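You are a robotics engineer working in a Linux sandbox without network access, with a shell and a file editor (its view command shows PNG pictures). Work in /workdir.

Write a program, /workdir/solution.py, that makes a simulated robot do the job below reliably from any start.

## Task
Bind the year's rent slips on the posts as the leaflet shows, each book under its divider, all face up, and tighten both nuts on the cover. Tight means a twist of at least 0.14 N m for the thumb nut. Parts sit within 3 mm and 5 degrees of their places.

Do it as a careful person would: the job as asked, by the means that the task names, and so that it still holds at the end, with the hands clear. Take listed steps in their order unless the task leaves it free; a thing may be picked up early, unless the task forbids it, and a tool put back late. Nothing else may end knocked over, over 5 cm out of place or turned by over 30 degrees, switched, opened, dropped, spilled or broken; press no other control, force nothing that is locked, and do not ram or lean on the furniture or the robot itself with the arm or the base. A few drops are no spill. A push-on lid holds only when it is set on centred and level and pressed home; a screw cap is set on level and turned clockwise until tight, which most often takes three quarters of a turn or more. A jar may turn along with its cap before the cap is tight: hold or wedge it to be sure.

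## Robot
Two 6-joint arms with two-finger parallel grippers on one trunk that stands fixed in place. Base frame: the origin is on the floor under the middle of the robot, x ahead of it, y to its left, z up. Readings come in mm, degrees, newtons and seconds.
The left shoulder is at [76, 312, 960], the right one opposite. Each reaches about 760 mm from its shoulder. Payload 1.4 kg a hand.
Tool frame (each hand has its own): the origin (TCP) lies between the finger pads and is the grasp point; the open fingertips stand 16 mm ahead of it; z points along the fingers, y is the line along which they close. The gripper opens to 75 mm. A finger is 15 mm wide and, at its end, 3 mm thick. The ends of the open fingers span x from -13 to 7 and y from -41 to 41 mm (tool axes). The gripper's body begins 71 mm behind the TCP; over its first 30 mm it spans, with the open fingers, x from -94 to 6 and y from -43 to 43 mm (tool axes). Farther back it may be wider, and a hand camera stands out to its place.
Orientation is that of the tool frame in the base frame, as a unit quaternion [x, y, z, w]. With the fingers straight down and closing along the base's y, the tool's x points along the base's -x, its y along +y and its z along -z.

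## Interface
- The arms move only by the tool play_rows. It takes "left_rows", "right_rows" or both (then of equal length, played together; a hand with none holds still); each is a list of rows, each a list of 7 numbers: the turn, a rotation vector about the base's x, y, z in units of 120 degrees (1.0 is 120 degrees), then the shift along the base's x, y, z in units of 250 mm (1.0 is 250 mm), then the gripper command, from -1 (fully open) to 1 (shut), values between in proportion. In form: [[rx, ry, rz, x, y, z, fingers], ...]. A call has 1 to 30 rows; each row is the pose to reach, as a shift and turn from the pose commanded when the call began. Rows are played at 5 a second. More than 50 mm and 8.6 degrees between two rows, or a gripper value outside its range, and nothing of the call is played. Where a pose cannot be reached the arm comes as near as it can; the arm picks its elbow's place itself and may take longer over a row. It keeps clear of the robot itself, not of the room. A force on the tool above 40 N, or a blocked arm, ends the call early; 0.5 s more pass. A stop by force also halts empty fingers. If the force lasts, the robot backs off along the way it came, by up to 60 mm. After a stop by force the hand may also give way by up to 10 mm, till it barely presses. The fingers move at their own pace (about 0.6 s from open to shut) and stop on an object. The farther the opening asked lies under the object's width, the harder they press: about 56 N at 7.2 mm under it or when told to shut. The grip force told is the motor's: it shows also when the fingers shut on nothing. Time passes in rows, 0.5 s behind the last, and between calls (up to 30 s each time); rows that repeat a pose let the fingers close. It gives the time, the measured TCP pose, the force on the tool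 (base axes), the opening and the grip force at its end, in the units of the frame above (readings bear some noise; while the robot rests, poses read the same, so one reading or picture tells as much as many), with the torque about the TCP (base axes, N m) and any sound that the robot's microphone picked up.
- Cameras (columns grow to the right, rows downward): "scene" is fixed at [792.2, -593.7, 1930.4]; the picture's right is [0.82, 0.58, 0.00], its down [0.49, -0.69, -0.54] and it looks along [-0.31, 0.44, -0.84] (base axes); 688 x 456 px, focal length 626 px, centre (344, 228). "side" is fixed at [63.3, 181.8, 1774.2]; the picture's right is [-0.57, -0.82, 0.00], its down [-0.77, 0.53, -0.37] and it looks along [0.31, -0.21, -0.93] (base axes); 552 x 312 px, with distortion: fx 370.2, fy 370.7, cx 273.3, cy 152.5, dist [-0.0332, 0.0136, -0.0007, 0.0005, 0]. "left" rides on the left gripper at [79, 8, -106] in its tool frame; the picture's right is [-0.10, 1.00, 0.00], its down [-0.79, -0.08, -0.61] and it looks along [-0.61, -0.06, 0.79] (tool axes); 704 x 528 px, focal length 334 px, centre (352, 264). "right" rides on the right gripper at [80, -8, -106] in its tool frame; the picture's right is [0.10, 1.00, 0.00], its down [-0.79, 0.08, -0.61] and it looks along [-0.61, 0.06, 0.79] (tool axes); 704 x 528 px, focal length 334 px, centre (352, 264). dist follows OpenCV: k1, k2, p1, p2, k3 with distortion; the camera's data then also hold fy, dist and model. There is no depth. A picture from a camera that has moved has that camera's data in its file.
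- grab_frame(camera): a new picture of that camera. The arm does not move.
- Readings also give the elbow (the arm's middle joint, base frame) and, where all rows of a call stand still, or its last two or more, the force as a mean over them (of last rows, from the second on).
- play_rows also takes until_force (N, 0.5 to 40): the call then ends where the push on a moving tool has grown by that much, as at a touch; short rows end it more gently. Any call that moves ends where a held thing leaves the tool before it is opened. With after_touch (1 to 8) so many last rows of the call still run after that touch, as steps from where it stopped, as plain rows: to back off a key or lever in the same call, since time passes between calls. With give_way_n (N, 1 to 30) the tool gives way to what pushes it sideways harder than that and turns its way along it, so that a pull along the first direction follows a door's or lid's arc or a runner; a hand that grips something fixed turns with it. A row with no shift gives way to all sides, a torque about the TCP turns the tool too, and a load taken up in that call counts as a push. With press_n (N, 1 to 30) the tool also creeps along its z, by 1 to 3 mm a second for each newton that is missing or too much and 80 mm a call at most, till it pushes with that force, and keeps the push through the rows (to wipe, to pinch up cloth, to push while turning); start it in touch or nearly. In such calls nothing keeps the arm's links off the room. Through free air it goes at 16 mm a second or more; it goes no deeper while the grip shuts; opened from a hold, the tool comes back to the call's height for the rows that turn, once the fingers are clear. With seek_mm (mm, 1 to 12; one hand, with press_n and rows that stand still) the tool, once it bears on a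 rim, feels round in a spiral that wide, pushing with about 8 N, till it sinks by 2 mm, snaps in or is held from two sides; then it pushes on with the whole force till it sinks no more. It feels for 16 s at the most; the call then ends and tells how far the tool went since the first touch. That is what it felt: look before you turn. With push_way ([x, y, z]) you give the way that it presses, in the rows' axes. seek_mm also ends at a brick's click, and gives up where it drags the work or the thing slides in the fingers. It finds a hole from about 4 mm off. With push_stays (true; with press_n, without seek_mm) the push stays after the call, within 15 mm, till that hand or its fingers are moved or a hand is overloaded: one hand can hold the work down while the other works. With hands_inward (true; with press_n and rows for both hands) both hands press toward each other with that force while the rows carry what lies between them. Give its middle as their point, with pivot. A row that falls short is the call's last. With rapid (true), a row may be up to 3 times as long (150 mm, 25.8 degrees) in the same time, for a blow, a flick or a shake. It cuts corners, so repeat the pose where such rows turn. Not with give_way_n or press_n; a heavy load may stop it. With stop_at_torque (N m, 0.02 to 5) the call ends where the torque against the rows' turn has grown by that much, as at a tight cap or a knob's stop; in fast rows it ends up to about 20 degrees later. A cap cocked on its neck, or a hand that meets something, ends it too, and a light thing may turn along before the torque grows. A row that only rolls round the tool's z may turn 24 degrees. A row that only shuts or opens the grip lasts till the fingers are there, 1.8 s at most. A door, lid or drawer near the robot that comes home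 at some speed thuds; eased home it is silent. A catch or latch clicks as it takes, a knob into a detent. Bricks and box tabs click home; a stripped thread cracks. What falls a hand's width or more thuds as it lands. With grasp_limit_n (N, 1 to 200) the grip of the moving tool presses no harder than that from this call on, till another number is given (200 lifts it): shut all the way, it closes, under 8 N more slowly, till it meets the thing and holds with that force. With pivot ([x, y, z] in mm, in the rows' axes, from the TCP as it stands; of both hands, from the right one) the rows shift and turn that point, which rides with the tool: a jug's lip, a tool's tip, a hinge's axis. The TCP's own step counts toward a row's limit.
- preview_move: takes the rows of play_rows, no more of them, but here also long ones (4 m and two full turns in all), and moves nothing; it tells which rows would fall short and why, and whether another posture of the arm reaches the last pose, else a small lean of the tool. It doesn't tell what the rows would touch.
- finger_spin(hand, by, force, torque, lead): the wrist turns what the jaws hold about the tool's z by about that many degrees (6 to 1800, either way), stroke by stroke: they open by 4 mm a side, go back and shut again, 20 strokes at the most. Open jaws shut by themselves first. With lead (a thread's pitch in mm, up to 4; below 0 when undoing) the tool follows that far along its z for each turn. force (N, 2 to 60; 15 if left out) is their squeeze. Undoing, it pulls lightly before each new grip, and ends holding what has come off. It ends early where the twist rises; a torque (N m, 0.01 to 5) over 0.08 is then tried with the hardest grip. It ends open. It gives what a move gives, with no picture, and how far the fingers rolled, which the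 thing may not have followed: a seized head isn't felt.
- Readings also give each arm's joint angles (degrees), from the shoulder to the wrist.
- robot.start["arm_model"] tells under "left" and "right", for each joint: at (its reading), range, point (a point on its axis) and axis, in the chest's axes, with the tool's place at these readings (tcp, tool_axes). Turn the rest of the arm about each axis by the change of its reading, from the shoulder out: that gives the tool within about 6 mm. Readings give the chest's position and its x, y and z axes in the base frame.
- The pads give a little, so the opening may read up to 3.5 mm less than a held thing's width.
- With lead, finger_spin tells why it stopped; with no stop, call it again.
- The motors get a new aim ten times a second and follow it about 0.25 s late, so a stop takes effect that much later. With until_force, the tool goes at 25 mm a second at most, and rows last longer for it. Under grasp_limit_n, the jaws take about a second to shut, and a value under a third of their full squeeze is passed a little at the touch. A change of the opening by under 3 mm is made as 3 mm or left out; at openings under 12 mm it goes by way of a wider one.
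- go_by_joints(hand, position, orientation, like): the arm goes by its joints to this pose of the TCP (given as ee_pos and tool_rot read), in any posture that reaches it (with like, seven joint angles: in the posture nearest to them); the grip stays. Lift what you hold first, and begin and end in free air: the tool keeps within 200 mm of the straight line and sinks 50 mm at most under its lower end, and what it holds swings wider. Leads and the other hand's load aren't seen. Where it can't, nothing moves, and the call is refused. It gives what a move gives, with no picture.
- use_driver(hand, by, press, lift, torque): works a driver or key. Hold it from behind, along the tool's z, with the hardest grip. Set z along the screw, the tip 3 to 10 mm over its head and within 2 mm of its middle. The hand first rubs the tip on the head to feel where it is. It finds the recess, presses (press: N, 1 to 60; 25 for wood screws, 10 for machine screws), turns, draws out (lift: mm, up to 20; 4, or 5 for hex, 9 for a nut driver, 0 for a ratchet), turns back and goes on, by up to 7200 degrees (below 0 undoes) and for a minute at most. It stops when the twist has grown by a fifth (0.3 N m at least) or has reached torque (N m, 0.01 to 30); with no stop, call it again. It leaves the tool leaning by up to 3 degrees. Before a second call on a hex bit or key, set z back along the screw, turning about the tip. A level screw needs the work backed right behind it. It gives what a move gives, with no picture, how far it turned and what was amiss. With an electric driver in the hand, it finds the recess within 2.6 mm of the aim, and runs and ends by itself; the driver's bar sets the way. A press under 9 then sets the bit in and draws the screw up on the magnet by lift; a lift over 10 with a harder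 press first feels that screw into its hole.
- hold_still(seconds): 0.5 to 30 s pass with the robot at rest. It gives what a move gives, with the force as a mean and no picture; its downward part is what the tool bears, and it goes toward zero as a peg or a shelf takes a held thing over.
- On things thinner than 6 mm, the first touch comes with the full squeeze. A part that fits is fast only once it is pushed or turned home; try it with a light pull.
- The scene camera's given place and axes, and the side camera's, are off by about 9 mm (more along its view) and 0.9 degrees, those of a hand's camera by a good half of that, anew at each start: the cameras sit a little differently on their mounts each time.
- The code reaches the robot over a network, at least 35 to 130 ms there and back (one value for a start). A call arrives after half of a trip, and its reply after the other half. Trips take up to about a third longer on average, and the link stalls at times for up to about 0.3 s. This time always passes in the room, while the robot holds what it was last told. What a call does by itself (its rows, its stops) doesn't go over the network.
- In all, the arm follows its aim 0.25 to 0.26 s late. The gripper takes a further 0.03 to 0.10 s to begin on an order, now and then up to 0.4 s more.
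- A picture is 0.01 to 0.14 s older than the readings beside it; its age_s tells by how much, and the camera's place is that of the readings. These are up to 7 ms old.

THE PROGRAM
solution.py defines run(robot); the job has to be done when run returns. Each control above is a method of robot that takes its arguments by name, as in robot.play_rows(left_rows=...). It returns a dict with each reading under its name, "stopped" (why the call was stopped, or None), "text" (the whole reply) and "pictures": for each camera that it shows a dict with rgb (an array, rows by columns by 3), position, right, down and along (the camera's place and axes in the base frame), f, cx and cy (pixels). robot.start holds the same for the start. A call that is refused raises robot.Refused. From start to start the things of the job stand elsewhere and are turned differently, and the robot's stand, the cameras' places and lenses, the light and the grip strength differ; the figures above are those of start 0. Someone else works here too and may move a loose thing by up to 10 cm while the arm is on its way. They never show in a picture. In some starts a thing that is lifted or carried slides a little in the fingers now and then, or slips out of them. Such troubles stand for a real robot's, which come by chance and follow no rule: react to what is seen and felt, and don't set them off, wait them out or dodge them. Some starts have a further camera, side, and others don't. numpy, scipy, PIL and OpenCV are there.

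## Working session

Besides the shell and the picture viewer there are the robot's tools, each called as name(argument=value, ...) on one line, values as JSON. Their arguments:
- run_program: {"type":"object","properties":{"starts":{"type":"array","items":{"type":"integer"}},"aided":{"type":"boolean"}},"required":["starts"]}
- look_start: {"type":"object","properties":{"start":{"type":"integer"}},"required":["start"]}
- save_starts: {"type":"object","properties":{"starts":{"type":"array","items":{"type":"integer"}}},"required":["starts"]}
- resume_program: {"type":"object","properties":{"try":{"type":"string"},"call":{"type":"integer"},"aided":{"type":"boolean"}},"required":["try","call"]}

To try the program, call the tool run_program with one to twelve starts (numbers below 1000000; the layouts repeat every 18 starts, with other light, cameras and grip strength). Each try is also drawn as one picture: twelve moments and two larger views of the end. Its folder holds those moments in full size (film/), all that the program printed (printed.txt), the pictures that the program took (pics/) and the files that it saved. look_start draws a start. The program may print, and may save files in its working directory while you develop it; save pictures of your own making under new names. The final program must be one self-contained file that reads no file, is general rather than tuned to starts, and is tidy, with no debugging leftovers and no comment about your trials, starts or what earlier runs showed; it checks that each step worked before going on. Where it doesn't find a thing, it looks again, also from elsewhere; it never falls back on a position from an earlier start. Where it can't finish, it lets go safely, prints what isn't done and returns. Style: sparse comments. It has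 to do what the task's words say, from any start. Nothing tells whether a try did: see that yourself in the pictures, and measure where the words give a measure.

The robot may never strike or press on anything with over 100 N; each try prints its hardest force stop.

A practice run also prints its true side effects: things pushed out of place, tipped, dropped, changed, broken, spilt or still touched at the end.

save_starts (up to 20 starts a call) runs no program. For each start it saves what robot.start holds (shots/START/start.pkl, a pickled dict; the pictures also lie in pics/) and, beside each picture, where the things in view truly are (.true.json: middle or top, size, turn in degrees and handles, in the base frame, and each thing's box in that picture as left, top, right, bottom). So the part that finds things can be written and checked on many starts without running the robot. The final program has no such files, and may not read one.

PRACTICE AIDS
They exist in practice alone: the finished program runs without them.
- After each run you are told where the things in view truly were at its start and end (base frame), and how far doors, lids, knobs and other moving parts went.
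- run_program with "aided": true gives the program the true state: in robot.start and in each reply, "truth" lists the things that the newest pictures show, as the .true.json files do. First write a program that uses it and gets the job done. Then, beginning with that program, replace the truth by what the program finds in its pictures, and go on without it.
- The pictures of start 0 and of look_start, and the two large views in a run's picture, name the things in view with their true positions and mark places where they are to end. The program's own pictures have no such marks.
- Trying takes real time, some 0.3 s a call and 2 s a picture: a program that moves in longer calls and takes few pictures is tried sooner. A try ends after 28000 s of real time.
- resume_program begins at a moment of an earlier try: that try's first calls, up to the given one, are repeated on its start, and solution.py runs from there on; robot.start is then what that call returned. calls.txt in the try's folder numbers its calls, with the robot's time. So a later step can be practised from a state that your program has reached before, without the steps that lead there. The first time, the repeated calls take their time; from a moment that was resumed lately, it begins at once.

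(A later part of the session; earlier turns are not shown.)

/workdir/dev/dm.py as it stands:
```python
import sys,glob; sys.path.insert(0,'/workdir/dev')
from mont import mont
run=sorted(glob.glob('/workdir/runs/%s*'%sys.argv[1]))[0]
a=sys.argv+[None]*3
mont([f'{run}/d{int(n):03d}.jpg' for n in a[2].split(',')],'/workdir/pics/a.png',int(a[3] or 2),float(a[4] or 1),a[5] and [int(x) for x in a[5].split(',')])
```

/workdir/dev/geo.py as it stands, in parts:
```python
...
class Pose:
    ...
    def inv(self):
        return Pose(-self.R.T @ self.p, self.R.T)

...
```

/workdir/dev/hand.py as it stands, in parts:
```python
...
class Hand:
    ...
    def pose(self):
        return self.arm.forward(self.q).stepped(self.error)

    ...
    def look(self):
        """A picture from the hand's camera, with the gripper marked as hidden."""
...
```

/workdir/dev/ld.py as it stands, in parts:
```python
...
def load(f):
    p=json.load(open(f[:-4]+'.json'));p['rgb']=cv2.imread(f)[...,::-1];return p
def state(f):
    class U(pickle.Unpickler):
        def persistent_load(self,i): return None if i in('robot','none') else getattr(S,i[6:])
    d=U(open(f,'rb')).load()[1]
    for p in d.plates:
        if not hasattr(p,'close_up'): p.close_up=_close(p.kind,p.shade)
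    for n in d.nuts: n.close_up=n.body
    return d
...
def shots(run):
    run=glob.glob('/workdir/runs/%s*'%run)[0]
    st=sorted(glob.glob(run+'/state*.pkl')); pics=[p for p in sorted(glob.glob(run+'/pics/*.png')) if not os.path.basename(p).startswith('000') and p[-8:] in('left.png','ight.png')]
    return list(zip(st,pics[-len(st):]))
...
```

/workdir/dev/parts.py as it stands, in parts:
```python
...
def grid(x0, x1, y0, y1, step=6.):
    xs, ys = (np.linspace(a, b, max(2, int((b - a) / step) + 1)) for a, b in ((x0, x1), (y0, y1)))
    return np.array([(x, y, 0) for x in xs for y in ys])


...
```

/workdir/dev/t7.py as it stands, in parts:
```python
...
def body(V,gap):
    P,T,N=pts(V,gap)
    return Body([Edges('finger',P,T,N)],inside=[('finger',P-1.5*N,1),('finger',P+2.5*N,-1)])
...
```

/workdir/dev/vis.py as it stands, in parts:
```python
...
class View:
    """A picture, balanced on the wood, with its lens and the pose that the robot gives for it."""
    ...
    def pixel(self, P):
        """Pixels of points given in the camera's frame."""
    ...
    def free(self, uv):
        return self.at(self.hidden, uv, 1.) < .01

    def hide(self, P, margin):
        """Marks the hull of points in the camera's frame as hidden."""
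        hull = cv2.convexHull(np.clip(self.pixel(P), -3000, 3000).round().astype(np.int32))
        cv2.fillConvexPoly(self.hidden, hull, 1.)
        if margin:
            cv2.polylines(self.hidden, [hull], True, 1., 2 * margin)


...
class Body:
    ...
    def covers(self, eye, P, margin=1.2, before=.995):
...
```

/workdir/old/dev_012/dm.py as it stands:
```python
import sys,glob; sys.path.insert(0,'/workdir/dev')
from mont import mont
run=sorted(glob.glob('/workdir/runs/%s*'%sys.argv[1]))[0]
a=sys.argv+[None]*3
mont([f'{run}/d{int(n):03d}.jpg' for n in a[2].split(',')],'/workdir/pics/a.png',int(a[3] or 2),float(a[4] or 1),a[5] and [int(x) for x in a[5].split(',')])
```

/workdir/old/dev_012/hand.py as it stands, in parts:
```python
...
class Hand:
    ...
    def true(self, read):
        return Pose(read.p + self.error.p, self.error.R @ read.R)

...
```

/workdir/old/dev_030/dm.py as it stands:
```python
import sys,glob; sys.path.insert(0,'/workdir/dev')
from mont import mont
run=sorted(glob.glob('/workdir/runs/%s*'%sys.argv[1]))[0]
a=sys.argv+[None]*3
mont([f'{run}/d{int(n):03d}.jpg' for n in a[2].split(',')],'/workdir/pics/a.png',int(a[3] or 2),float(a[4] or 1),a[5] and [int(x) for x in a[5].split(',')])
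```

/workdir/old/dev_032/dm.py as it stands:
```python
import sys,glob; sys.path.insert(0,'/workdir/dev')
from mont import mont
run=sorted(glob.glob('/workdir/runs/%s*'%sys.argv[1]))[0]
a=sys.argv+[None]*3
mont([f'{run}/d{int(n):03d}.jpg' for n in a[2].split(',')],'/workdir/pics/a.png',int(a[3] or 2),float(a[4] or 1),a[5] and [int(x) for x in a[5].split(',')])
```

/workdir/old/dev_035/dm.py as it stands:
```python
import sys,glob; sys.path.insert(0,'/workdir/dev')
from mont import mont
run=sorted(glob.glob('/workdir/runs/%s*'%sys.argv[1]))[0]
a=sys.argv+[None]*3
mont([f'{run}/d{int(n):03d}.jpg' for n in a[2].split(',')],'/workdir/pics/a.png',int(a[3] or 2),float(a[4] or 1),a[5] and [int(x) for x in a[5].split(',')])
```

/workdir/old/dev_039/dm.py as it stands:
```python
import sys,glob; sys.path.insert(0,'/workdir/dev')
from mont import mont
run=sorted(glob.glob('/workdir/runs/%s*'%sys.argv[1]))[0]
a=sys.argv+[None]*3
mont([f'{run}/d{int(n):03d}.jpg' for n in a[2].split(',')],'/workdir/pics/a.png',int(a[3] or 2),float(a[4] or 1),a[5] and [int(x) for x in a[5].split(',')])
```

```bash
cd /workdir; awk '$1<=12 || $1>=255' runs/042_start24/log.txt | cut -c1-150 | grep -v ' rub \|overview'
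```

```text
3 binder 0.77 [438. -29. 751.]
3 yellow book 1.04 [ 531.  199.  761.]
3 yellow divider 1.06 [ 324. -263.  756.]
3 green book 1.03 [ 321.   43.  761.]
3 green divider 0.88 [ 537. -257.  756.]
3 blue book 1.00 [ 321. -110.  761.]
3 blue divider 0.94 [ 426.  199.  756.]
3 red book 1.00 [ 429. -260.  761.]
3 red divider 0.97 [ 321.  196.  756.]
3 cover 0.99 [ 540.   37.  758.]
3 nut 0.88 [378. -83. 757.]
3 nut 0.88 [558. -86. 757.]
5   see n=864 sh=0.78 err=[-0.   0.1 -0.  -0.   0.   0. ] 
6   see n=901 sh=0.82 err=[ 0.   0.1  0.  -0.   0.   0. ] 
6 confirm (233 0.81)
9   see n=1290 sh=0.97 err=[-0.   0.1 -0.3 -0.  -0.  -0. ] 
10   see n=1285 sh=0.96 err=[-0.   0.1 -0.1 -0.  -0.  -0. ] 
10 confirm (236 0.91)
10 yellow book 34.89 left [-0.  19.6  4.7][116.4 116.4 -20.5] None
12   see n=959 sh=0.82 err=[ 0.1  0.2  1.6 -0.3 -0.1 -0.3] 
12 over yellow book (209 1.00) [ 0.8  0.4  0. ]
255   see n=423 sh=0.84 err=[-1.4  0.8 -0.1 -0.4 -0.1  0.1] 
255 over cover (179 0.99) [ 0.3 -0.1 -0.2]
257   see n=301 sh=0.86 err=[-0.9  0.4 -0.1 -0.3  0.   0.1] 
257 over cover (179 0.99) [ 0.1 -0.3 -1.4]
259   see n=148 sh=0.53 err=[-1.8 -1.5  3.4 -0.7 -2.3  0.2] 
259 pick cover [-0.9 -0. ] -0.91 True (92 0.51)
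262   see n=112 sh=0.71 err=[-1.7 -0.6  1.5 -0.9 -2.5  0.5] held 0.47 [ 4.  -0.   6.8][ 116.3  116.3   20.6]
264   see n=158 sh=0.55 err=[-2.8  2.4 -0.2 -0.6 -0.6  0.1] held 0.95 [ 4.1  0.2  6.8][ 116.3  116.4   20.6]
266   see n=157 sh=0.54 err=[-0.6 -0.4  0.9 -0.5 -0.9 -0.2] held 0.96 [ 4.1  0.1  6.8][ 116.2  116.4   20.4]
266 z 5 [ 1.1 -4.2  4.5  1.7 -4.2  4. ] [-0.4 -0.1 -0.4]
268   see n=148 sh=0.53 err=[-3.2 -1.3  1.7  0.4 -1.6  0.3] held 0.97 [ 4.1  0.1  6.8][ 116.2  116.3   20.4]
268 z 5 [-2.1 -0.7  4.7 -2.9 -0.7  6. ] [ 1.  -0.7  0.5]
270   see n=169 sh=0.61 err=[-2.8 -0.9  2.1  0.4 -1.4  0.2] held 0.97 [ 4.1  0.1  6.8][ 116.2  116.3   20.4]
270 z 5 [ 0.   0.5  5.5 -0.1  0.5  5.9] [ 0.3 -0.1  0.1]
272   see n=138 sh=0.48 err=[-2.8 -0.9  2.1  0.4 -1.4  0.2] FAIL held 0.96 [ 4.1  0.1  6.7][ 116.4  116.4   20.3]
272 z -8 [ 1.   1.4  0.   0.8  1.4  1. ] [ 0.7 -0.4  0.1]
280   see n=147 sh=0.52 err=[-0.3 -0.3  1.1 -0.5 -0.6 -0.2] held 0.97 [ 4.1  0.1  6.9][ 115.7  115.7   20.9]
280 z 5 [ 2.3 -0.7  4.8  2.7 -0.8  2.5] [-1.6  0.5 -0.3]
282   see n=115 sh=0.42 err=[-0.3 -0.3  1.1 -0.5 -0.6 -0.2] FAIL held 0.95 [ 4.   0.1  6.9][ 115.7  115.7   20.9]
282 z 5 [ 0.3 -0.2  4.6  0.8 -0.2  4.1] [-0.4  0.  -0.4]
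284   see n=119 sh=0.43 err=[-0.3 -0.3  1.1 -0.5 -0.6 -0.2] FAIL held 0.95 [ 4.   0.1  6.9][ 115.7  115.7   20.9]
284 z 5 [ 0.1 -0.   5.   0.1 -0.1  4.3] [-0.5  0.2  0. ]
286   see n=119 sh=0.43 err=[-0.3 -0.3  1.1 -0.5 -0.6 -0.2] FAIL held 0.96 [ 4.   0.1  6.9][ 115.7  115.7   20.9]
286 z 5 [ 0.1 -0.9  4.2  0.2 -0.9  3.5] [-0.5  0.2 -0.1]
288   see n=134 sh=0.48 err=[-0.3 -0.3  1.1 -0.5 -0.6 -0.2] FAIL held 0.97 [ 4.   0.1  6.8][ 115.7  115.7   20.8]
288 z 5 [-0.3 -0.8  4.4  0.  -0.8  3.8] [-0.4  0.2 -0.2]
290   see n=117 sh=0.42 err=[-0.3 -0.3  1.1 -0.5 -0.6 -0.2] FAIL held 0.95 [ 4.   0.1  6.9][ 115.7  115.7   20.9]
290 z 5 [-0.  -0.1  3.6  0.2 -0.1  3.1] [-0.3  0.1 -0.2]
292   see n=136 sh=0.49 err=[-0.3 -0.3  1.1 -0.5 -0.6 -0.2] FAIL held 0.97 [ 3.1  0.1  9.8][ 113.5  113.6   24.4]
292 z 5 [ 0.3  0.7  4.9  0.6  0.5 -0.5] [-3.9  0.3 -0.2]
294   see n=141 sh=0.51 err=[-3.4 -1.5  1.8  0.4 -1.6  0.3] held 0.97 [ 3.1  0.1  9.7][ 113.6  113.6   24.4]
294 z 5 [-1.6 -1.4  5.7 -1.8 -1.5  1.5] [-3.  -0.9  0.2]
296   see n=116 sh=0.40 err=[-3.4 -1.5  1.8  0.4 -1.6  0.3] FAIL held 0.96 [ 3.   0.2  9.8][ 113.6  113.6   24.4]
296 z 5 [-0.7  0.2  4.3 -1.1  0.2  2.8] [-1.1 -0.3  0.3]
298   see n=126 sh=0.43 err=[-3.4 -1.5  1.8  0.4 -1.6  0.3] FAIL held 0.97 [ 3.1  0.1  9.8][ 113.6  113.6   24.4]
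298 z 5 [-0.8  0.7  4.7 -1.2  0.7  3.1] [-1.1 -0.2  0.2]
300   see n=139 sh=0.47 err=[-3.4 -1.5  1.8  0.4 -1.6  0.3] FAIL held 0.97 [ 3.1  0.1  9.8][ 113.6  113.6   24.4]
300 z 5 [ 0.1  0.4  4.8 -0.3  0.4  3.5] [-0.9 -0.1  0.3]
302   see n=123 sh=0.42 err=[-3.4 -1.5  1.8  0.4 -1.6  0.3] FAIL held 0.98 [ 3.1  0.1  9.8][ 113.6  113.6   24.4]
302 z 5 [-0.3 -0.3  3.1 -0.7 -0.4  1.6] [-1.1 -0.2  0.3]
304   see n=128 sh=0.44 err=[-3.4 -1.5  1.8  0.4 -1.6  0.3] FAIL held 0.98 [ 3.1  0.1  9.8][ 113.6  113.6   24.3]
304 z 5 [-0.7 -0.4  4.  -1.1 -0.4  2.3] [-1.2 -0.   0.3]
306   see n=120 sh=0.42 err=[-3.4 -1.5  1.8  0.4 -1.6  0.3] FAIL held 0.98 [ 3.1  0.1  9.8][ 113.6  113.6   24.3]
306 z 5 [-0.7 -0.2  4.6 -1.  -0.3  3. ] [-1.1 -0.1  0.2]
308   see n=120 sh=0.42 err=[-3.4 -1.5  1.8  0.4 -1.6  0.3] FAIL held 0.97 [ 3.1  0.1  9.8][ 113.6  113.6   24.4]
308 z 5 [-1.4  0.2  3.7 -1.6  0.2  2.2] [-1.1 -0.3  0.1]
310   see n=120 sh=0.42 err=[-3.4 -1.5  1.8  0.4 -1.6  0.3] FAIL held 0.97 [ 3.1  0.1  9.8][ 113.6  113.6   24.4]
310 z 5 [-0.8  0.2  4.2 -1.   0.2  2.8] [-0.9  0.   0.2]
312   see n=131 sh=0.45 err=[-3.4 -1.5  1.8  0.4 -1.6  0.3] FAIL held 0.98 [ 3.1  0.1  9.8][ 113.6  113.6   24.4]
312 z 5 [-0.5  0.2  4.2 -0.9  0.2  2.7] [-1.1 -0.2  0.3]
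312 MISHAP the cover did not go on
314   see n=209 sh=0.80 err=[-0.   1.5  3.8 -0.4  0.3 -0.1] held 0.94 [ 2.9  0.1  9.8][ 113.6  113.8   24.5]
316   see n=154 sh=0.77 err=[ 0.4  1.1  2.6 -0.1 -0.1 -0.1] held 0.97 [ 3.1  0.1  9.7][ 113.6  113.7   24.6]
319 cover 11.54 right [-0.  -1.6  5.8][-124.7  124.7    5.4] None
321   see n=430 sh=0.69 err=[ 0.3 -0.3  1.1  0.   0.2 -0.1] 
321 over cover (178 0.99) [ 0.8 -2.   0.3]
323   see n=334 sh=0.75 err=[-1.1  0.3  1.7 -0.2 -0.1  0.1] 
323 over cover (179 0.99) [-0.3 -3.   1.4]
325   see n=278 sh=0.80 err=[-0.6  0.3  1.1 -0.3 -0.3  0. ] 
325 pick cover [ 1.9  0.5] -0.98 False (180 1.00)
328   see n=193 sh=0.68 err=[-0.9  0.1  1.4 -0.2 -0.   0.2] held 0.97 [-3.3  0.   5.2][ 125.2 -125.1   -5.3]
330   see n=226 sh=0.51 err=[-1.   2.5  0.8 -0.1 -0.   0.2] held 0.96 [-3.4  0.   5.2][ 125.2 -125.    -5.3]
332   see n=245 sh=0.58 err=[ 0.2 -0.5  1.4 -0.2 -0.  -0.1] held 0.94 [-3.4 -0.   5.2][ 125.2 -125.1   -5.3]
332 z 5 [ 0.3 -3.4  3.8  0.3 -3.4  3.6] [-0.2  0.4 -0. ]
334   see n=216 sh=0.49 err=[ 0.2 -0.5  1.4 -0.2 -0.  -0.1] FAIL held 0.95 [-3.4  0.   5.2][ 125.2 -125.1   -5.3]
334 z 5 [ 0.8 -0.2  5.4  1.3 -0.2  5.3] [-0.   0.2 -0.3]
336   see n=270 sh=0.62 err=[ 0.4 -0.3  1.2 -0.2  0.1 -0. ] held 0.95 [-3.4  0.   5.2][ 125.2 -125.1   -5.3]
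336 z 5 [ 0.5 -0.6  4.3  0.7 -0.6  4.2] [-0.1  0.3 -0.1]
338   see n=209 sh=0.53 err=[ 0.3 -0.   0.7 -0.3  0.  -0.1] held 0.90 [-3.3 -0.   5.2][ 125.1 -125.1   -5.4]
338 z -6 [ 0.1  0.  -7.   0.2  0.  -7.3] [-0.2  0.2 -0.1]
339   see n=191 sh=0.48 err=[ 0.3 -0.   0.7 -0.3  0.  -0.1] FAIL held 0.90 [-3.3 -0.   5.2][ 125.1 -125.1   -5.5]
339 z -6 [ 0.1  0.  -7.   0.2  0.  -7.3] [-0.2  0.1 -0.1]
342   see n=441 sh=0.67 err=[-0.4  0.2 -0.3 -0.1  0.  -0.1] 
342 placed cover (178 0.99) [-0.3  0.5 -0.5][-0.  -0.1  0.3] [-0.5 -0.5]
342 SAVED t=505
344   see n=331 sh=0.69 err=[ 0.5  0.3  0.2  0.4 -0.5 -0.3] 
346   see n=219 sh=0.60 err=[-0.3  1.6 -0.3  0.4 -0.6  0. ] 
347   see n=231 sh=0.64 err=[-0.4  1.9 -0.1  0.4 -0.5  0.1] 
347 locate nut 0.82 [336. -41. 757.]
349   see n=297 sh=0.67 err=[ 0.3  1.4 -0.  -0.1 -0.5 -0.3] 
352   see n=538 sh=0.92 err=[ 0.4 -0.7  0.1 -0.5 -0.6  0.2] 
354 locate nut 0.92 [378. -83. 757.]
356   see n=421 sh=0.62 err=[ 1.2  0.1  0.8  0.1 -0.8 -0.1] 
358   see n=397 sh=0.66 err=[ 0.6 -0.  -0.3  0.1 -1.  -0.2] 
360 locate nut 0.63 [549.  -2. 757.]
362   see n=216 sh=0.62 err=[-1.2 -1.   1.  -0.2 -0.1  0.1] 
364   see n=341 sh=0.85 err=[-0.4 -0.8  0.7 -0.2  0.   0. ] 
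366   see n=403 sh=0.63 err=[-2.2 -0.1  0.5 -0.3 -0.2  0.1] 
366 locate nut 0.65 [ 294.  118.  757.]
368   see n=235 sh=0.53 err=[ 1.4 -1.  -2.4 -0.5 -0.5 -0.2] 
370   see n=102 sh=0.56 err=[-0.1  1.9  1.8 -0.  -0.5  0.1] 
372   see n=285 sh=0.53 err=[-1.9 -2.6  1.7  0.7 -0.7 -0.2] 
372 locate nut 0.80 [ 537.    7.  757.]
373 AIM [ 0.5 -1.   1.8 -1.4  0.8 -0.4]
375   see n=302 sh=0.88 err=[-1.  -0.3 -0.  -0.1 -0.   0.2] 
377 AIM [ 0.4 -0.5  2.2 -0.9  0.8  1. ]
379   see n=334 sh=0.95 err=[-0.4 -1.   0.7 -0.1  0.4 -0.2] 
382   see n=164 sh=0.57 err=[-2.8 -0.1  2.6  0.4 -0.4  0. ] 
382 locate nut 0.77 [ 531. -191.  757.]
384   see n=158 sh=0.57 err=[ 0.2  2.   2.5  0.3 -0.5  0.2] 
385 AIM [ 0.1 -0.8  1.3 -1.2  0.5 -0.6]
387   see n=168 sh=0.69 err=[-1.6  1.2  0.9 -0.2 -0.3 -0. ] 
387 inspect nut 0 None None
390   see n=462 sh=0.99 err=[ 0.4 -0.8  1.6 -0.3  0.5 -0.2] 
390 locate nut 0.51 [ 552. -311.  757.]
393   see n=208 sh=0.44 err=[ 0.  0.  0.  0.  0.  0.] FAIL 
395   see n=148 sh=0.80 err=[ 0.4 -1.1 -4.1 -0.8  0.1 -0.1] 
398   see n=628 sh=0.90 err=[-0.5 -1.   0.  -0.3 -0.6  0.2] 
398 locate nut 0.16 [327.  -5. 757.]
401   see n=500 sh=0.61 err=[-1.4  0.1 -0.8 -0.1 -0.9 -0.1] 
401 locate nut 0.78 [336. -35. 757.]
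403   see n=449 sh=0.75 err=[-0.5  1.   0.5 -0.2 -0.5  0.1] 
405   see n=318 sh=0.55 err=[ 0.4  1.8  1.   0.4 -1.  -0. ] 
407   see n=170 sh=0.66 err=[-0.3  2.1  1.   1.  -0.8  0.2] 
407 locate nut 0.85 [ 525. -341.  757.]
409   see n=64 sh=0.58 err=[ 1.1  0.   2.1 -0.1 -0.4 -0.2] 
409 inspect nut 0 None None
411   see n=65 sh=0.59 err=[ 1.1  0.2  2.2 -0.1 -0.5 -0.3] 
411 inspect nut 0 None None
414   see n=292 sh=0.95 err=[-0.5 -1.5  2.  -0.9 -0.3  0.1] 
414 locate nut 0.31 [ 522.   94.  757.]
```

```bash
cd /workdir && python3 dev/dm.py 042_start24 259,284,334,344,347,356 2 1
```

```text
(no output)
```

View /workdir/pics/a.png

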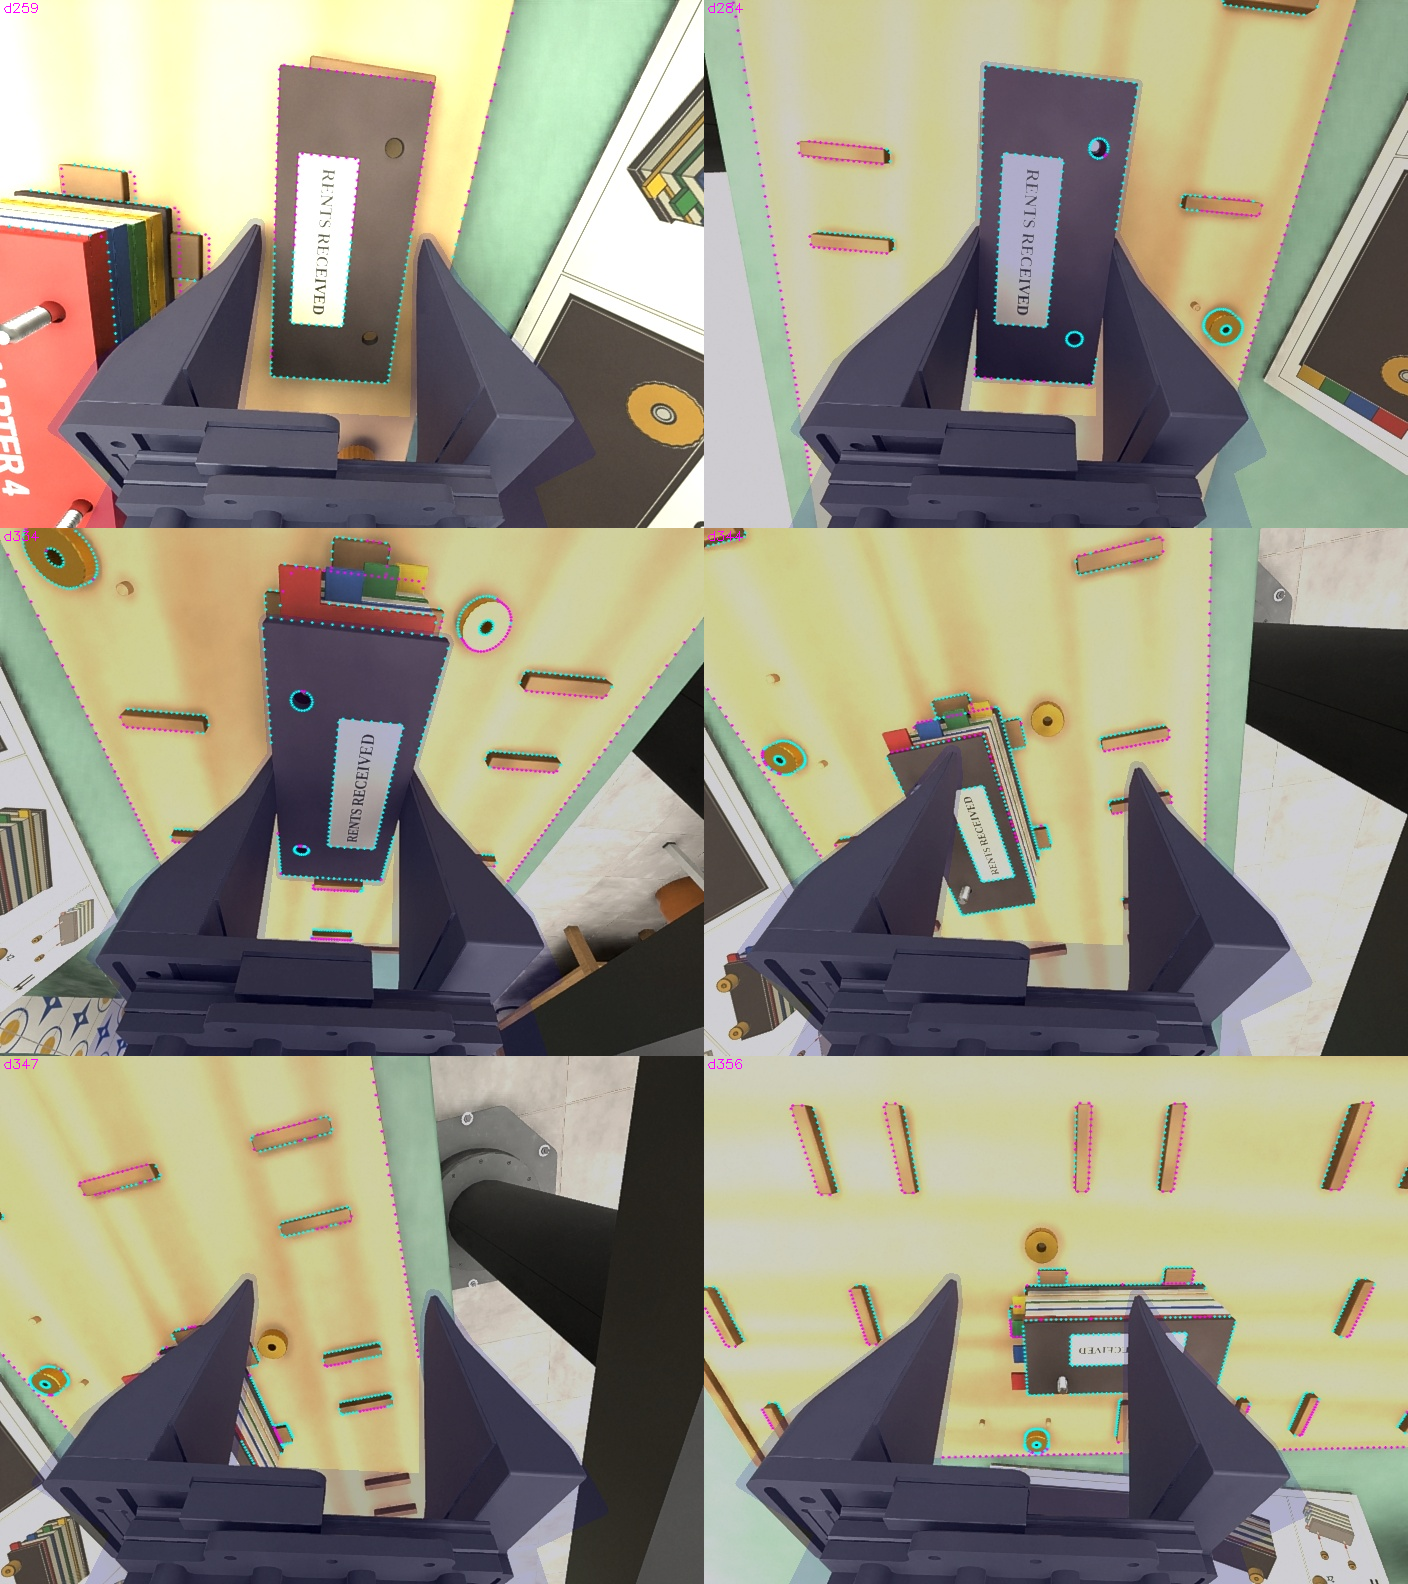

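```bash
cd /workdir/dev && cat > t41.py <<'E'
from ld import *
for run in sorted(glob.glob('/workdir/runs/0[345]*')):
    out=[]
    for cam in ('left','right'):
        ps=sorted(glob.glob(run+'/pics/*_%s.png'%cam))
        if len(ps)<3: continue
        ps=ps[::max(len(ps)//25,1)]
        c=np.array([(cv2.imread(p)[::4,::4,::-1]>=250).mean((0,1)) for p in ps])
        out.append('%s R med %.2f max %.2f G max %.2f'%(cam,np.median(c[:,0]),c[:,0].max(),c[:,1].max()))
    if len(glob.glob(run+'/pics/*.png'))>80: print(run.split('/')[-1],' | '.join(out))
ims=[]
for s,p in shots('042_start24'):
    if int(s[-7:-4]) in (5,12,259,284,344,356): ims.append(cv2.imread(p))
cv2.imwrite('/workdir/pics/a.png',np.vstack([np.hstack(ims[i:i+2]) for i in (0,2,4)]))
E
python3 t41.py
```

```text
030_start5 left R med 0.00 max 0.52 G max 0.04 | right R med 0.07 max 0.49 G max 0.11
032_start17 left R med 0.00 max 0.01 G max 0.00 | right R med 0.00 max 0.02 G max 0.01
032_start8 left R med 0.00 max 0.08 G max 0.07 | right R med 0.02 max 0.35 G max 0.06
035_start10 left R med 0.00 max 0.01 G max 0.01 | right R med 0.00 max 0.00 G max 0.00
035_start11 left R med 0.03 max 0.15 G max 0.07 | right R med 0.03 max 0.24 G max 0.08
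035_start12 left R med 0.00 max 0.01 G max 0.01 | right R med 0.00 max 0.01 G max 0.01
035_start14 left R med 0.00 max 0.01 G max 0.01 | right R med 0.00 max 0.00 G max 0.00
039_start12 left R med 0.00 max 0.01 G max 0.01 | right R med 0.00 max 0.00 G max 0.00
039_start22 left R med 0.00 max 0.01 G max 0.01 | right R med 0.02 max 0.06 G max 0.03
039_start31 left R med 0.10 max 0.21 G max 0.12 | right R med 0.07 max 0.32 G max 0.14
039_start33 left R med 0.01 max 0.02 G max 0.01 | right R med 0.00 max 0.06 G max 0.02
042_start20 left R med 0.08 max 0.30 G max 0.06 | right R med 0.24 max 0.43 G max 0.11
042_start24 left R med 0.00 max 0.07 G max 0.06 | right R med 0.38 max 0.49 G max 0.42
042_start25 left R med 0.00 max 0.02 G max 0.00 | right R med 0.02 max 0.13 G max 0.02
042_start32 left R med 0.03 max 0.26 G max 0.04 | right R med 0.00 max 0.03 G max 0.03
042_start34 left R med 0.01 max 0.02 G max 0.02 | right R med 0.22 max 0.43 G max 0.23
042_start49 left R med 0.08 max 0.21 G max 0.09 | right R med 0.00 max 0.04 G max 0.02
```

View /workdir/pics/a.png

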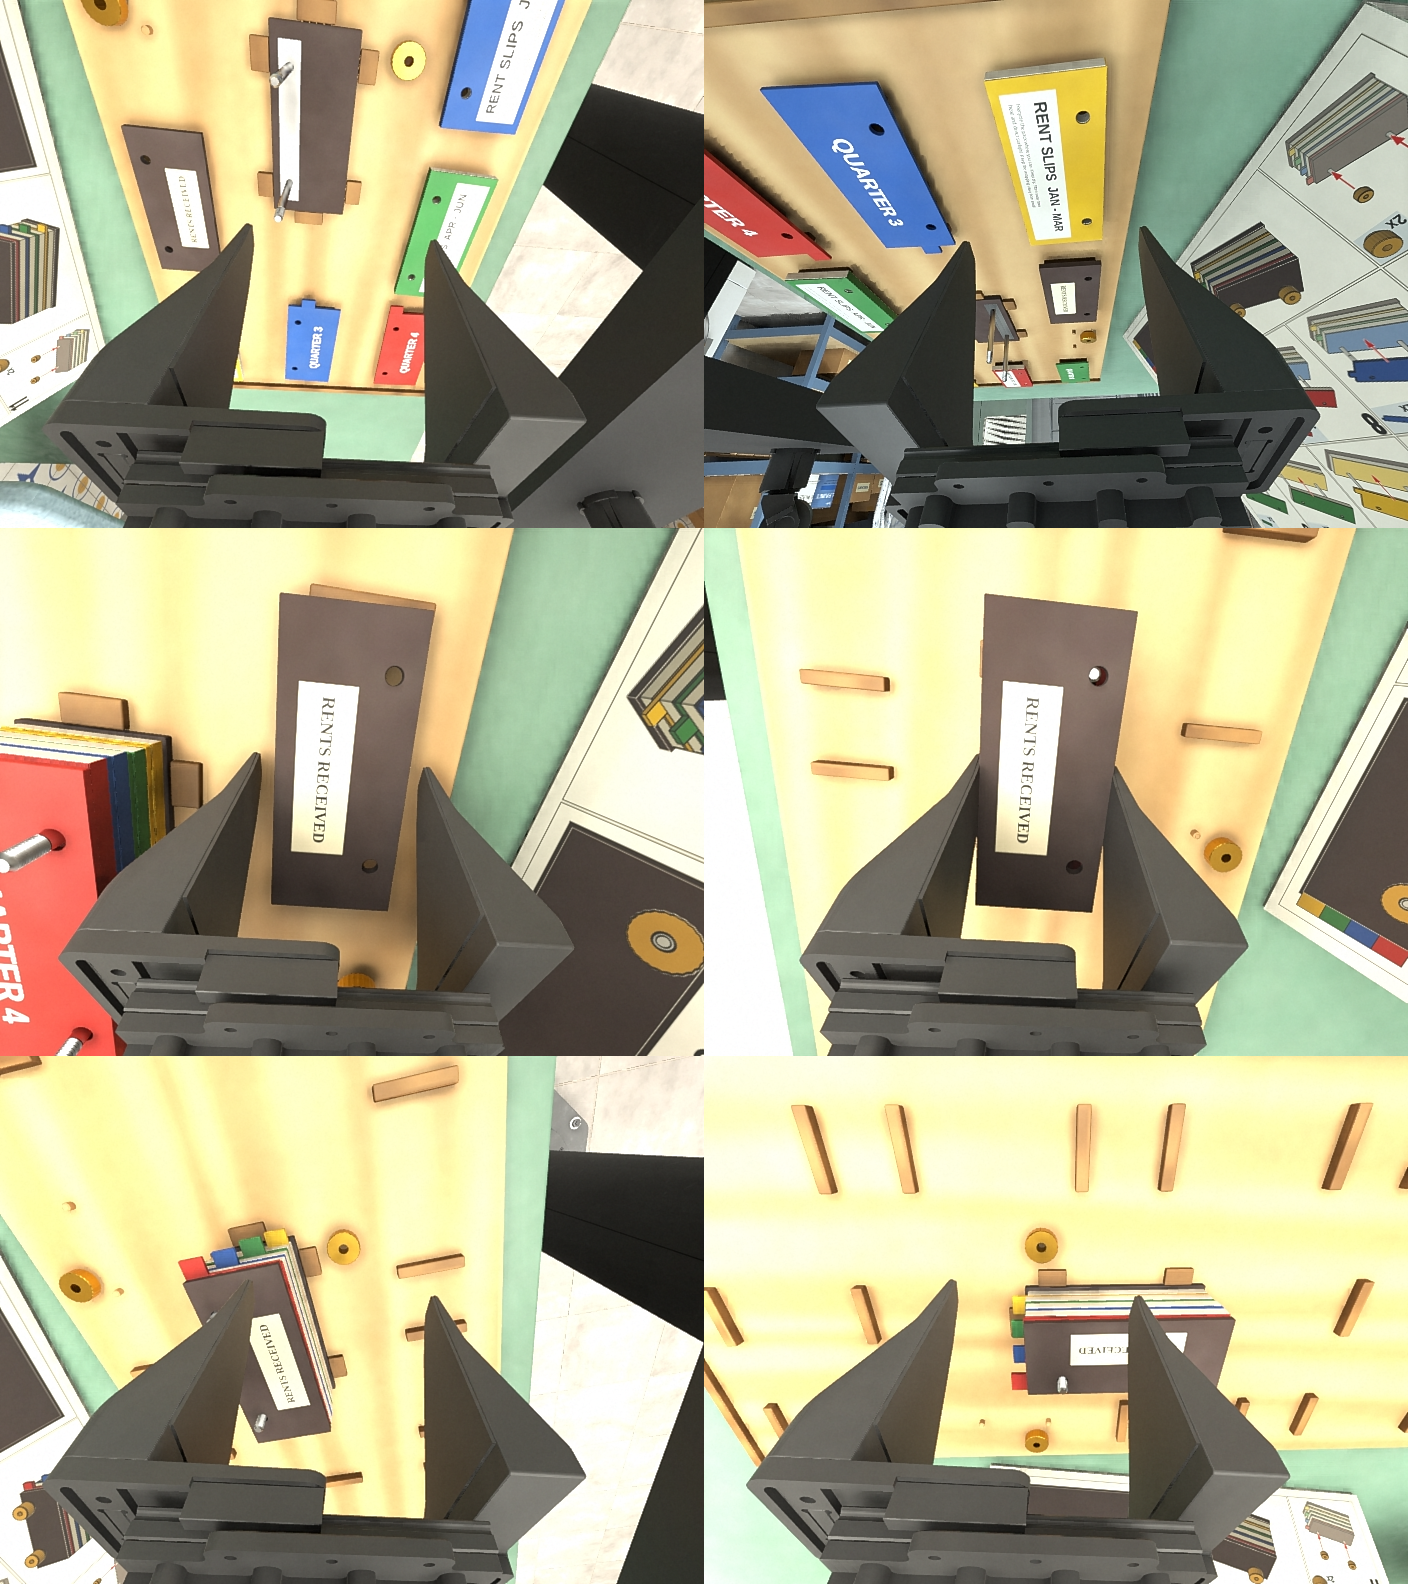

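```bash
cd /workdir/dev && cat > t42.py <<'E'
from ld import *
def board_px(s,p):
    d=state(s); h=d.working
    class R:
        def grab_frame(self,camera): return {'pictures':{camera:load(p)}}
    h.robot=R(); v=h.look(); cam=h.camera
    if h.load is not None: v.hide((h.mount.inv@h.held)(h.load.corners),6)
    P=d.board.pose(grid(-150,150,-310,310,3)); Q=cam.inv(P); ok=(Q[:,2]>20)&v.free(v.pixel(Q))
    for t in d.things:
        if t is not d.board: ok&=~t.body.covers(t.pose.inv(cam.p),t.pose.inv(P),12.,1.01)
    uv=v.pixel(Q[ok]).round().astype(int); return load(p)['rgb'][uv[:,1],uv[:,0]].astype(float)
for run,cam in (('042_start24','right'),('042_start34','right'),('042_start20','right'),('030_start5','left')):
    A=np.concatenate([board_px(s,p) for s,p in shots(run)[2::6] if cam in p])
    print(run,len(A),'B pct',np.percentile(A[:,2],[5,25,50,75,95,99]))
    for b in range(60,250,15):
        k=np.abs(A[:,2]-b)<4
        if k.sum()>30: print('  B',b,'R',np.percentile(A[k,0],[5,50,95]),'G',np.percentile(A[k,1],[5,50,95]),'G/B %.2f R/G %.2f'%(np.median(A[k,1])/b,np.median(A[k,0]/A[k,1])),k.sum())
E
python3 t42.py
```

```text
042_start24 68360 B pct [ 133.  156.  169.  183.  201.  212.]
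  B 75 R [ 135.75  149.    255.  ] G [ 108.75  117.    211.25] G/B 1.56 R/G 1.26 36
  B 90 R [ 158.6  184.   255. ] G [ 128.   142.   228.4] G/B 1.58 R/G 1.27 33
  B 105 R [ 193.   205.   222.6] G [ 153.05  161.    175.55] G/B 1.53 R/G 1.27 62
  B 120 R [ 218.  230.  239.] G [ 176.6  184.   190. ] G/B 1.53 R/G 1.25 673
  B 135 R [ 242.  254.  255.] G [ 197.  204.  210.] G/B 1.51 R/G 1.23 2280
  B 150 R [ 253.  255.  255.] G [ 217.  224.  231.] G/B 1.49 R/G 1.13 5917
  B 165 R [ 253.  255.  255.] G [ 235.  242.  250.] G/B 1.47 R/G 1.05 8874
  B 180 R [ 253.  255.  255.] G [ 252.  255.  255.] G/B 1.42 R/G 1.00 8906
  B 195 R [ 253.  255.  255.] G [ 253.  255.  255.] G/B 1.31 R/G 1.00 4031
  B 210 R [ 254.  255.  255.] G [ 254.  255.  255.] G/B 1.21 R/G 1.00 1183
  B 225 R [ 254.  255.  255.] G [ 253.  255.  255.] G/B 1.13 R/G 1.00 95
042_start34 89913 B pct [ 127.  153.  169.  183.  202.  211.]
  B 90 R [ 145.   156.   237.8] G [ 119.   126.   195.8] G/B 1.40 R/G 1.22 65
  B 105 R [ 166.5  178.   187. ] G [ 138.  146.  153.] G/B 1.39 R/G 1.22 431
  B 120 R [ 188.  197.  207.] G [ 159.  165.  171.] G/B 1.38 R/G 1.20 1635
  B 135 R [ 208.  219.  229.] G [ 177.  184.  190.] G/B 1.36 R/G 1.19 3908
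  B 150 R [ 227.  237.  246.] G [ 194.  200.  206.] G/B 1.33 R/G 1.18 6636
  B 165 R [ 244.  252.  255.] G [ 210.  216.  223.] G/B 1.31 R/G 1.16 11258
  B 180 R [ 252.  255.  255.] G [ 227.  233.  240.] G/B 1.29 R/G 1.09 10035
  B 195 R [ 252.  255.  255.] G [ 244.  251.  255.] G/B 1.29 R/G 1.02 5863
  B 210 R [ 252.  255.  255.] G [ 252.  255.  255.] G/B 1.21 R/G 1.00 1734
  B 225 R [ 253.6  255.   255. ] G [ 252.6  255.   255. ] G/B 1.13 R/G 1.00 53
042_start20 38934 B pct [ 124.  144.  157.  171.  182.  189.]
  B 105 R [ 192.  203.  208.] G [ 150.05  155.    159.  ] G/B 1.48 R/G 1.31 242
  B 120 R [ 215.  223.  231.] G [ 168.  173.  178.] G/B 1.44 R/G 1.29 971
  B 135 R [ 233.  241.  253.] G [ 184.  190.  196.] G/B 1.41 R/G 1.28 2610
  B 150 R [ 246.  254.  255.] G [ 200.  204.  210.] G/B 1.36 R/G 1.24 5646
  B 165 R [ 253.  255.  255.] G [ 215.  220.  225.] G/B 1.33 R/G 1.16 4745
  B 180 R [ 254.  255.  255.] G [ 232.  236.  239.] G/B 1.31 R/G 1.08 3963
  B 195 R [ 254.  255.  255.] G [ 245.    248.5   253.15] G/B 1.27 R/G 1.02 158
030_start5 19301 B pct [ 110.  130.  141.  151.  163.  169.]
  B 60 R [ 111.5  119.   125. ] G [ 88.  93.  97.] G/B 1.55 R/G 1.28 51
  B 75 R [ 134.  142.  148.] G [ 108.   112.   117.6] G/B 1.49 R/G 1.25 69
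  B 90 R [ 156.25  164.    171.75] G [ 130.  134.  139.] G/B 1.49 R/G 1.22 66
  B 105 R [ 188.  197.  204.] G [ 152.4  159.   163. ] G/B 1.51 R/G 1.24 329
  B 120 R [ 207.   216.   225.1] G [ 169.  176.  183.] G/B 1.47 R/G 1.23 1339
  B 135 R [ 223.  230.  236.] G [ 187.  192.  197.] G/B 1.42 R/G 1.20 3097
  B 150 R [ 232.3  240.   245. ] G [ 203.  208.  213.] G/B 1.39 R/G 1.15 3107
  B 165 R [ 238.  246.  250.] G [ 217.  221.  225.] G/B 1.34 R/G 1.11 1053
```

save_starts(starts=[50,51,52,53,54,55,56,57,58,59,60,61,62,63,64,65,66,67,68,49])

```text
shots/50: start.pkl, pics/000_scene.true.json, pics/000_right.true.json, pics/000_left.true.json, pics/000_side.true.json
shots/51: start.pkl, pics/000_scene.true.json, pics/000_right.true.json, pics/000_left.true.json, pics/000_side.true.json
shots/52: start.pkl, pics/000_scene.true.json, pics/000_right.true.json, pics/000_left.true.json, pics/000_side.true.json
shots/53: start.pkl, pics/000_scene.true.json, pics/000_right.true.json, pics/000_left.true.json, pics/000_side.true.json
shots/54: start.pkl, pics/000_scene.true.json, pics/000_right.true.json, pics/000_left.true.json, pics/000_side.true.json
shots/55: start.pkl, pics/000_scene.true.json, pics/000_right.true.json, pics/000_left.true.json, pics/000_side.true.json
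shots/56: start.pkl, pics/000_scene.true.json, pics/000_right.true.json, pics/000_left.true.json, pics/000_side.true.json
shots/57: start.pkl, pics/000_scene.true.json, pics/000_right.true.json, pics/000_left.true.json, pics/000_side.true.json
shots/58: start.pkl, pics/000_scene.true.json, pics/000_right.true.json, pics/000_left.true.json, pics/000_side.true.json
shots/59: start.pkl, pics/000_scene.true.json, pics/000_right.true.json, pics/000_left.true.json, pics/000_side.true.json
shots/60: start.pkl, pics/000_scene.true.json, pics/000_right.true.json, pics/000_left.true.json, pics/000_side.true.json
shots/61: start.pkl, pics/000_scene.true.json, pics/000_right.true.json, pics/000_left.true.json, pics/000_side.true.json
shots/62: start.pkl, pics/000_scene.true.json, pics/000_right.true.json, pics/000_left.true.json, pics/000_side.true.json
shots/63: start.pkl, pics/000_scene.true.json, pics/000_right.true.json, pics/000_left.true.json, pics/000_side.true.json
shots/64: start.pkl, pics/000_scene.true.json, pics/000_right.true.json, pics/000_left.true.json, pics/000_side.true.json
shots/65: start.pkl, pics/000_scene.true.json, pics/000_right.true.json, pics/000_left.true.json, pics/000_side.true.json
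shots/66: start.pkl, pics/000_scene.true.json, pics/000_right.true.json, pics/000_left.true.json, pics/000_side.true.json
shots/67: start.pkl, pics/000_scene.true.json, pics/000_right.true.json, pics/000_left.true.json, pics/000_side.true.json
shots/68: start.pkl, pics/000_scene.true.json, pics/000_right.true.json, pics/000_left.true.json, pics/000_side.true.json
shots/49: start.pkl, pics/000_scene.true.json, pics/000_right.true.json, pics/000_left.true.json, pics/000_side.true.json
```

save_starts(starts=[69,70,71,72,73,74,75,76,77,78,79,80,81,82,83,84,85,86,87,88])

```text
shots/69: start.pkl, pics/000_scene.true.json, pics/000_right.true.json, pics/000_left.true.json, pics/000_side.true.json
shots/70: start.pkl, pics/000_scene.true.json, pics/000_right.true.json, pics/000_left.true.json, pics/000_side.true.json
shots/71: start.pkl, pics/000_scene.true.json, pics/000_right.true.json, pics/000_left.true.json, pics/000_side.true.json
shots/72: start.pkl, pics/000_scene.true.json, pics/000_right.true.json, pics/000_left.true.json, pics/000_side.true.json
shots/73: start.pkl, pics/000_scene.true.json, pics/000_right.true.json, pics/000_left.true.json, pics/000_side.true.json
shots/74: start.pkl, pics/000_scene.true.json, pics/000_right.true.json, pics/000_left.true.json, pics/000_side.true.json
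shots/75: start.pkl, pics/000_scene.true.json, pics/000_right.true.json, pics/000_left.true.json, pics/000_side.true.json
shots/76: start.pkl, pics/000_scene.true.json, pics/000_right.true.json, pics/000_left.true.json, pics/000_side.true.json
shots/77: start.pkl, pics/000_scene.true.json, pics/000_right.true.json, pics/000_left.true.json, pics/000_side.true.json
shots/78: start.pkl, pics/000_scene.true.json, pics/000_right.true.json, pics/000_left.true.json, pics/000_side.true.json
shots/79: start.pkl, pics/000_scene.true.json, pics/000_right.true.json, pics/000_left.true.json, pics/000_side.true.json
shots/80: start.pkl, pics/000_scene.true.json, pics/000_right.true.json, pics/000_left.true.json, pics/000_side.true.json
shots/81: start.pkl, pics/000_scene.true.json, pics/000_right.true.json, pics/000_left.true.json, pics/000_side.true.json
shots/82: start.pkl, pics/000_scene.true.json, pics/000_right.true.json, pics/000_left.true.json, pics/000_side.true.json
shots/83: start.pkl, pics/000_scene.true.json, pics/000_right.true.json, pics/000_left.true.json, pics/000_side.true.json
shots/84: start.pkl, pics/000_scene.true.json, pics/000_right.true.json, pics/000_left.true.json, pics/000_side.true.json
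shots/85: start.pkl, pics/000_scene.true.json, pics/000_right.true.json, pics/000_left.true.json, pics/000_side.true.json
shots/86: start.pkl, pics/000_scene.true.json, pics/000_right.true.json, pics/000_left.true.json, pics/000_side.true.json
shots/87: start.pkl, pics/000_scene.true.json, pics/000_right.true.json, pics/000_left.true.json, pics/000_side.true.json
shots/88: start.pkl, pics/000_scene.true.json, pics/000_right.true.json, pics/000_left.true.json, pics/000_side.true.json
```

```bash
cd /workdir; cat dev/t36.py; ls shots/50 shots/50/pics; head -c 600 shots/50/pics/*scene.true.json
```

```text
from ld import *
L=[]
S.log=lambda *a: L.append(a)
class R:
    def __init__(s,n): s.start=pickle.load(open(f'/workdir/shots/{n}/start.pkl','rb'))
def go(d,view,tag):
    L.clear(); d.forget(); d.overview(view,view.given)
    sup={a[1]:a[2][1] for a in L if a[0]=='overview'}; sc={a[0]:a[1] for a in L if a[0]!='overview'}
    print(tag,'binder %.2f/%.2f'%(sc['binder'],sup.get('binder',0)),None if d.binder.pose is None else (d.binder.pose.p[:2].round(),round(d.binder.pose.yaw,1)),'min sup %.2f'%min([v for v in sup.values() if v>.55] or [0]),'missing',[(t.name,round(float(sc.get(t.name,0)),2),round(float(sup.get(t.name,0)),2)) for t in d.missing] if d.binder.pose is not None else '')
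for n in sorted(int(x) for x in os.listdir('/workdir/shots')):
    d=Desk(R(n))
    for c in d.cameras:
        go(d,View(d.robot.start['pictures'][c]),f'{n} {c}')
        if d.binder.pose is not None and n>4: break
go(Desk(R(12)),View(load('/workdir/runs/035_start12/pics/003_scene.png')),'parked 12')
shots/50:
pics
start.pkl

shots/50/pics:
000_left.json
000_left.png
000_left.true.json
000_right.json
000_right.png
000_right.true.json
000_scene.json
000_scene.png
000_scene.true.json
000_side.json
000_side.png
000_side.true.json
{"time_s": 0.0, "things": [{"name": "yellow slip book", "centre": [587.0, 275.0, 757.0], "size": [126.0, 54.0, 8.0], "yaw": -88.0, "tilt": 0, "foot_top_z": [753.0, 761.0], "box": [174, 331, 236, 418]}, {"name": "yellow divider", "centre": [371.0, -200.0, 754.0], "size": [136.0, 54.0, 3.0], "yaw": -91.0, "tilt": 0, "foot_top_z": [753.0, 756.0], "box": [360, 154, 375, 191]}, {"name": "green slip book", "centre": [371.0, 119.0, 757.0], "size": [126.0, 54.0, 8.0], "yaw": -92.0, "tilt": 0, "foot_top_z": [753.0, 761.0], "box": [363, 255, 404, 321]}, {"name": "green divider", "centre": [587.0, -200.0
```

```bash
cd /workdir/dev && cat > t43.py <<'E'
from ld import *
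import colorsys
rows=[]
for n in sorted(int(x) for x in os.listdir('/workdir/shots')):
    st=pickle.load(open(f'/workdir/shots/{n}/start.pkl','rb'))
    T={}
    for f in glob.glob(f'/workdir/shots/{n}/pics/*.true.json'):
        for t in json.load(open(f))['things']: T[t['name']]=t
    c=np.array(T['binder work board']['centre'])
    for cam,p in st['pictures'].items():
        v=View(p); P=grid(-120,120,-280,280,4)+[c[0],c[1],745]; Q=v.given.inv(P); uv=v.pixel(Q); ok=(Q[:,2]>20)&v.free(uv)
        if ok.sum()<300: continue
        uv=uv[ok].round().astype(int); A=np.asarray(p['rgb'])[uv[:,1],uv[:,0]].astype(np.float32)
        H,S_,V=cv2.cvtColor(A[None]/255,cv2.COLOR_RGB2HSV)[0].T
        k=(H>15)&(H<66)&(S_>.12)&(S_<.66)&(V>.25)
        if k.sum()<200: continue
        m=np.median(A[k],0); h,s,vv=colorsys.rgb_to_hsv(*m/255)
        rows.append((n,cam,m,h*360,s,vv,(A[k,0]>247).mean(),(A[k,1]>247).mean()))
print(len(rows))
for name,i in (('H',3),('S',4),('V',5),('Gclip',7)):
    r=sorted(rows,key=lambda r:r[i]); print(name,np.percentile([x[i] for x in r],[0,2,10,50,90,98,100]))
    for x in r[:4]*(i!=7)+r[-6:]*(i!=5): print('   ',x[0],x[1],x[2],'%.0f %.2f %.2f  %.2f %.2f'%x[3:])
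E
python3 t43.py
```

```text
Traceback (most recent call last):
  File "/workdir/dev/t43.py", line 9, in <module>
    c=np.array(T['binder work board']['centre'])
               ~^^^^^^^^^^^^^^^^^^^^^
KeyError: 'binder work board'
```

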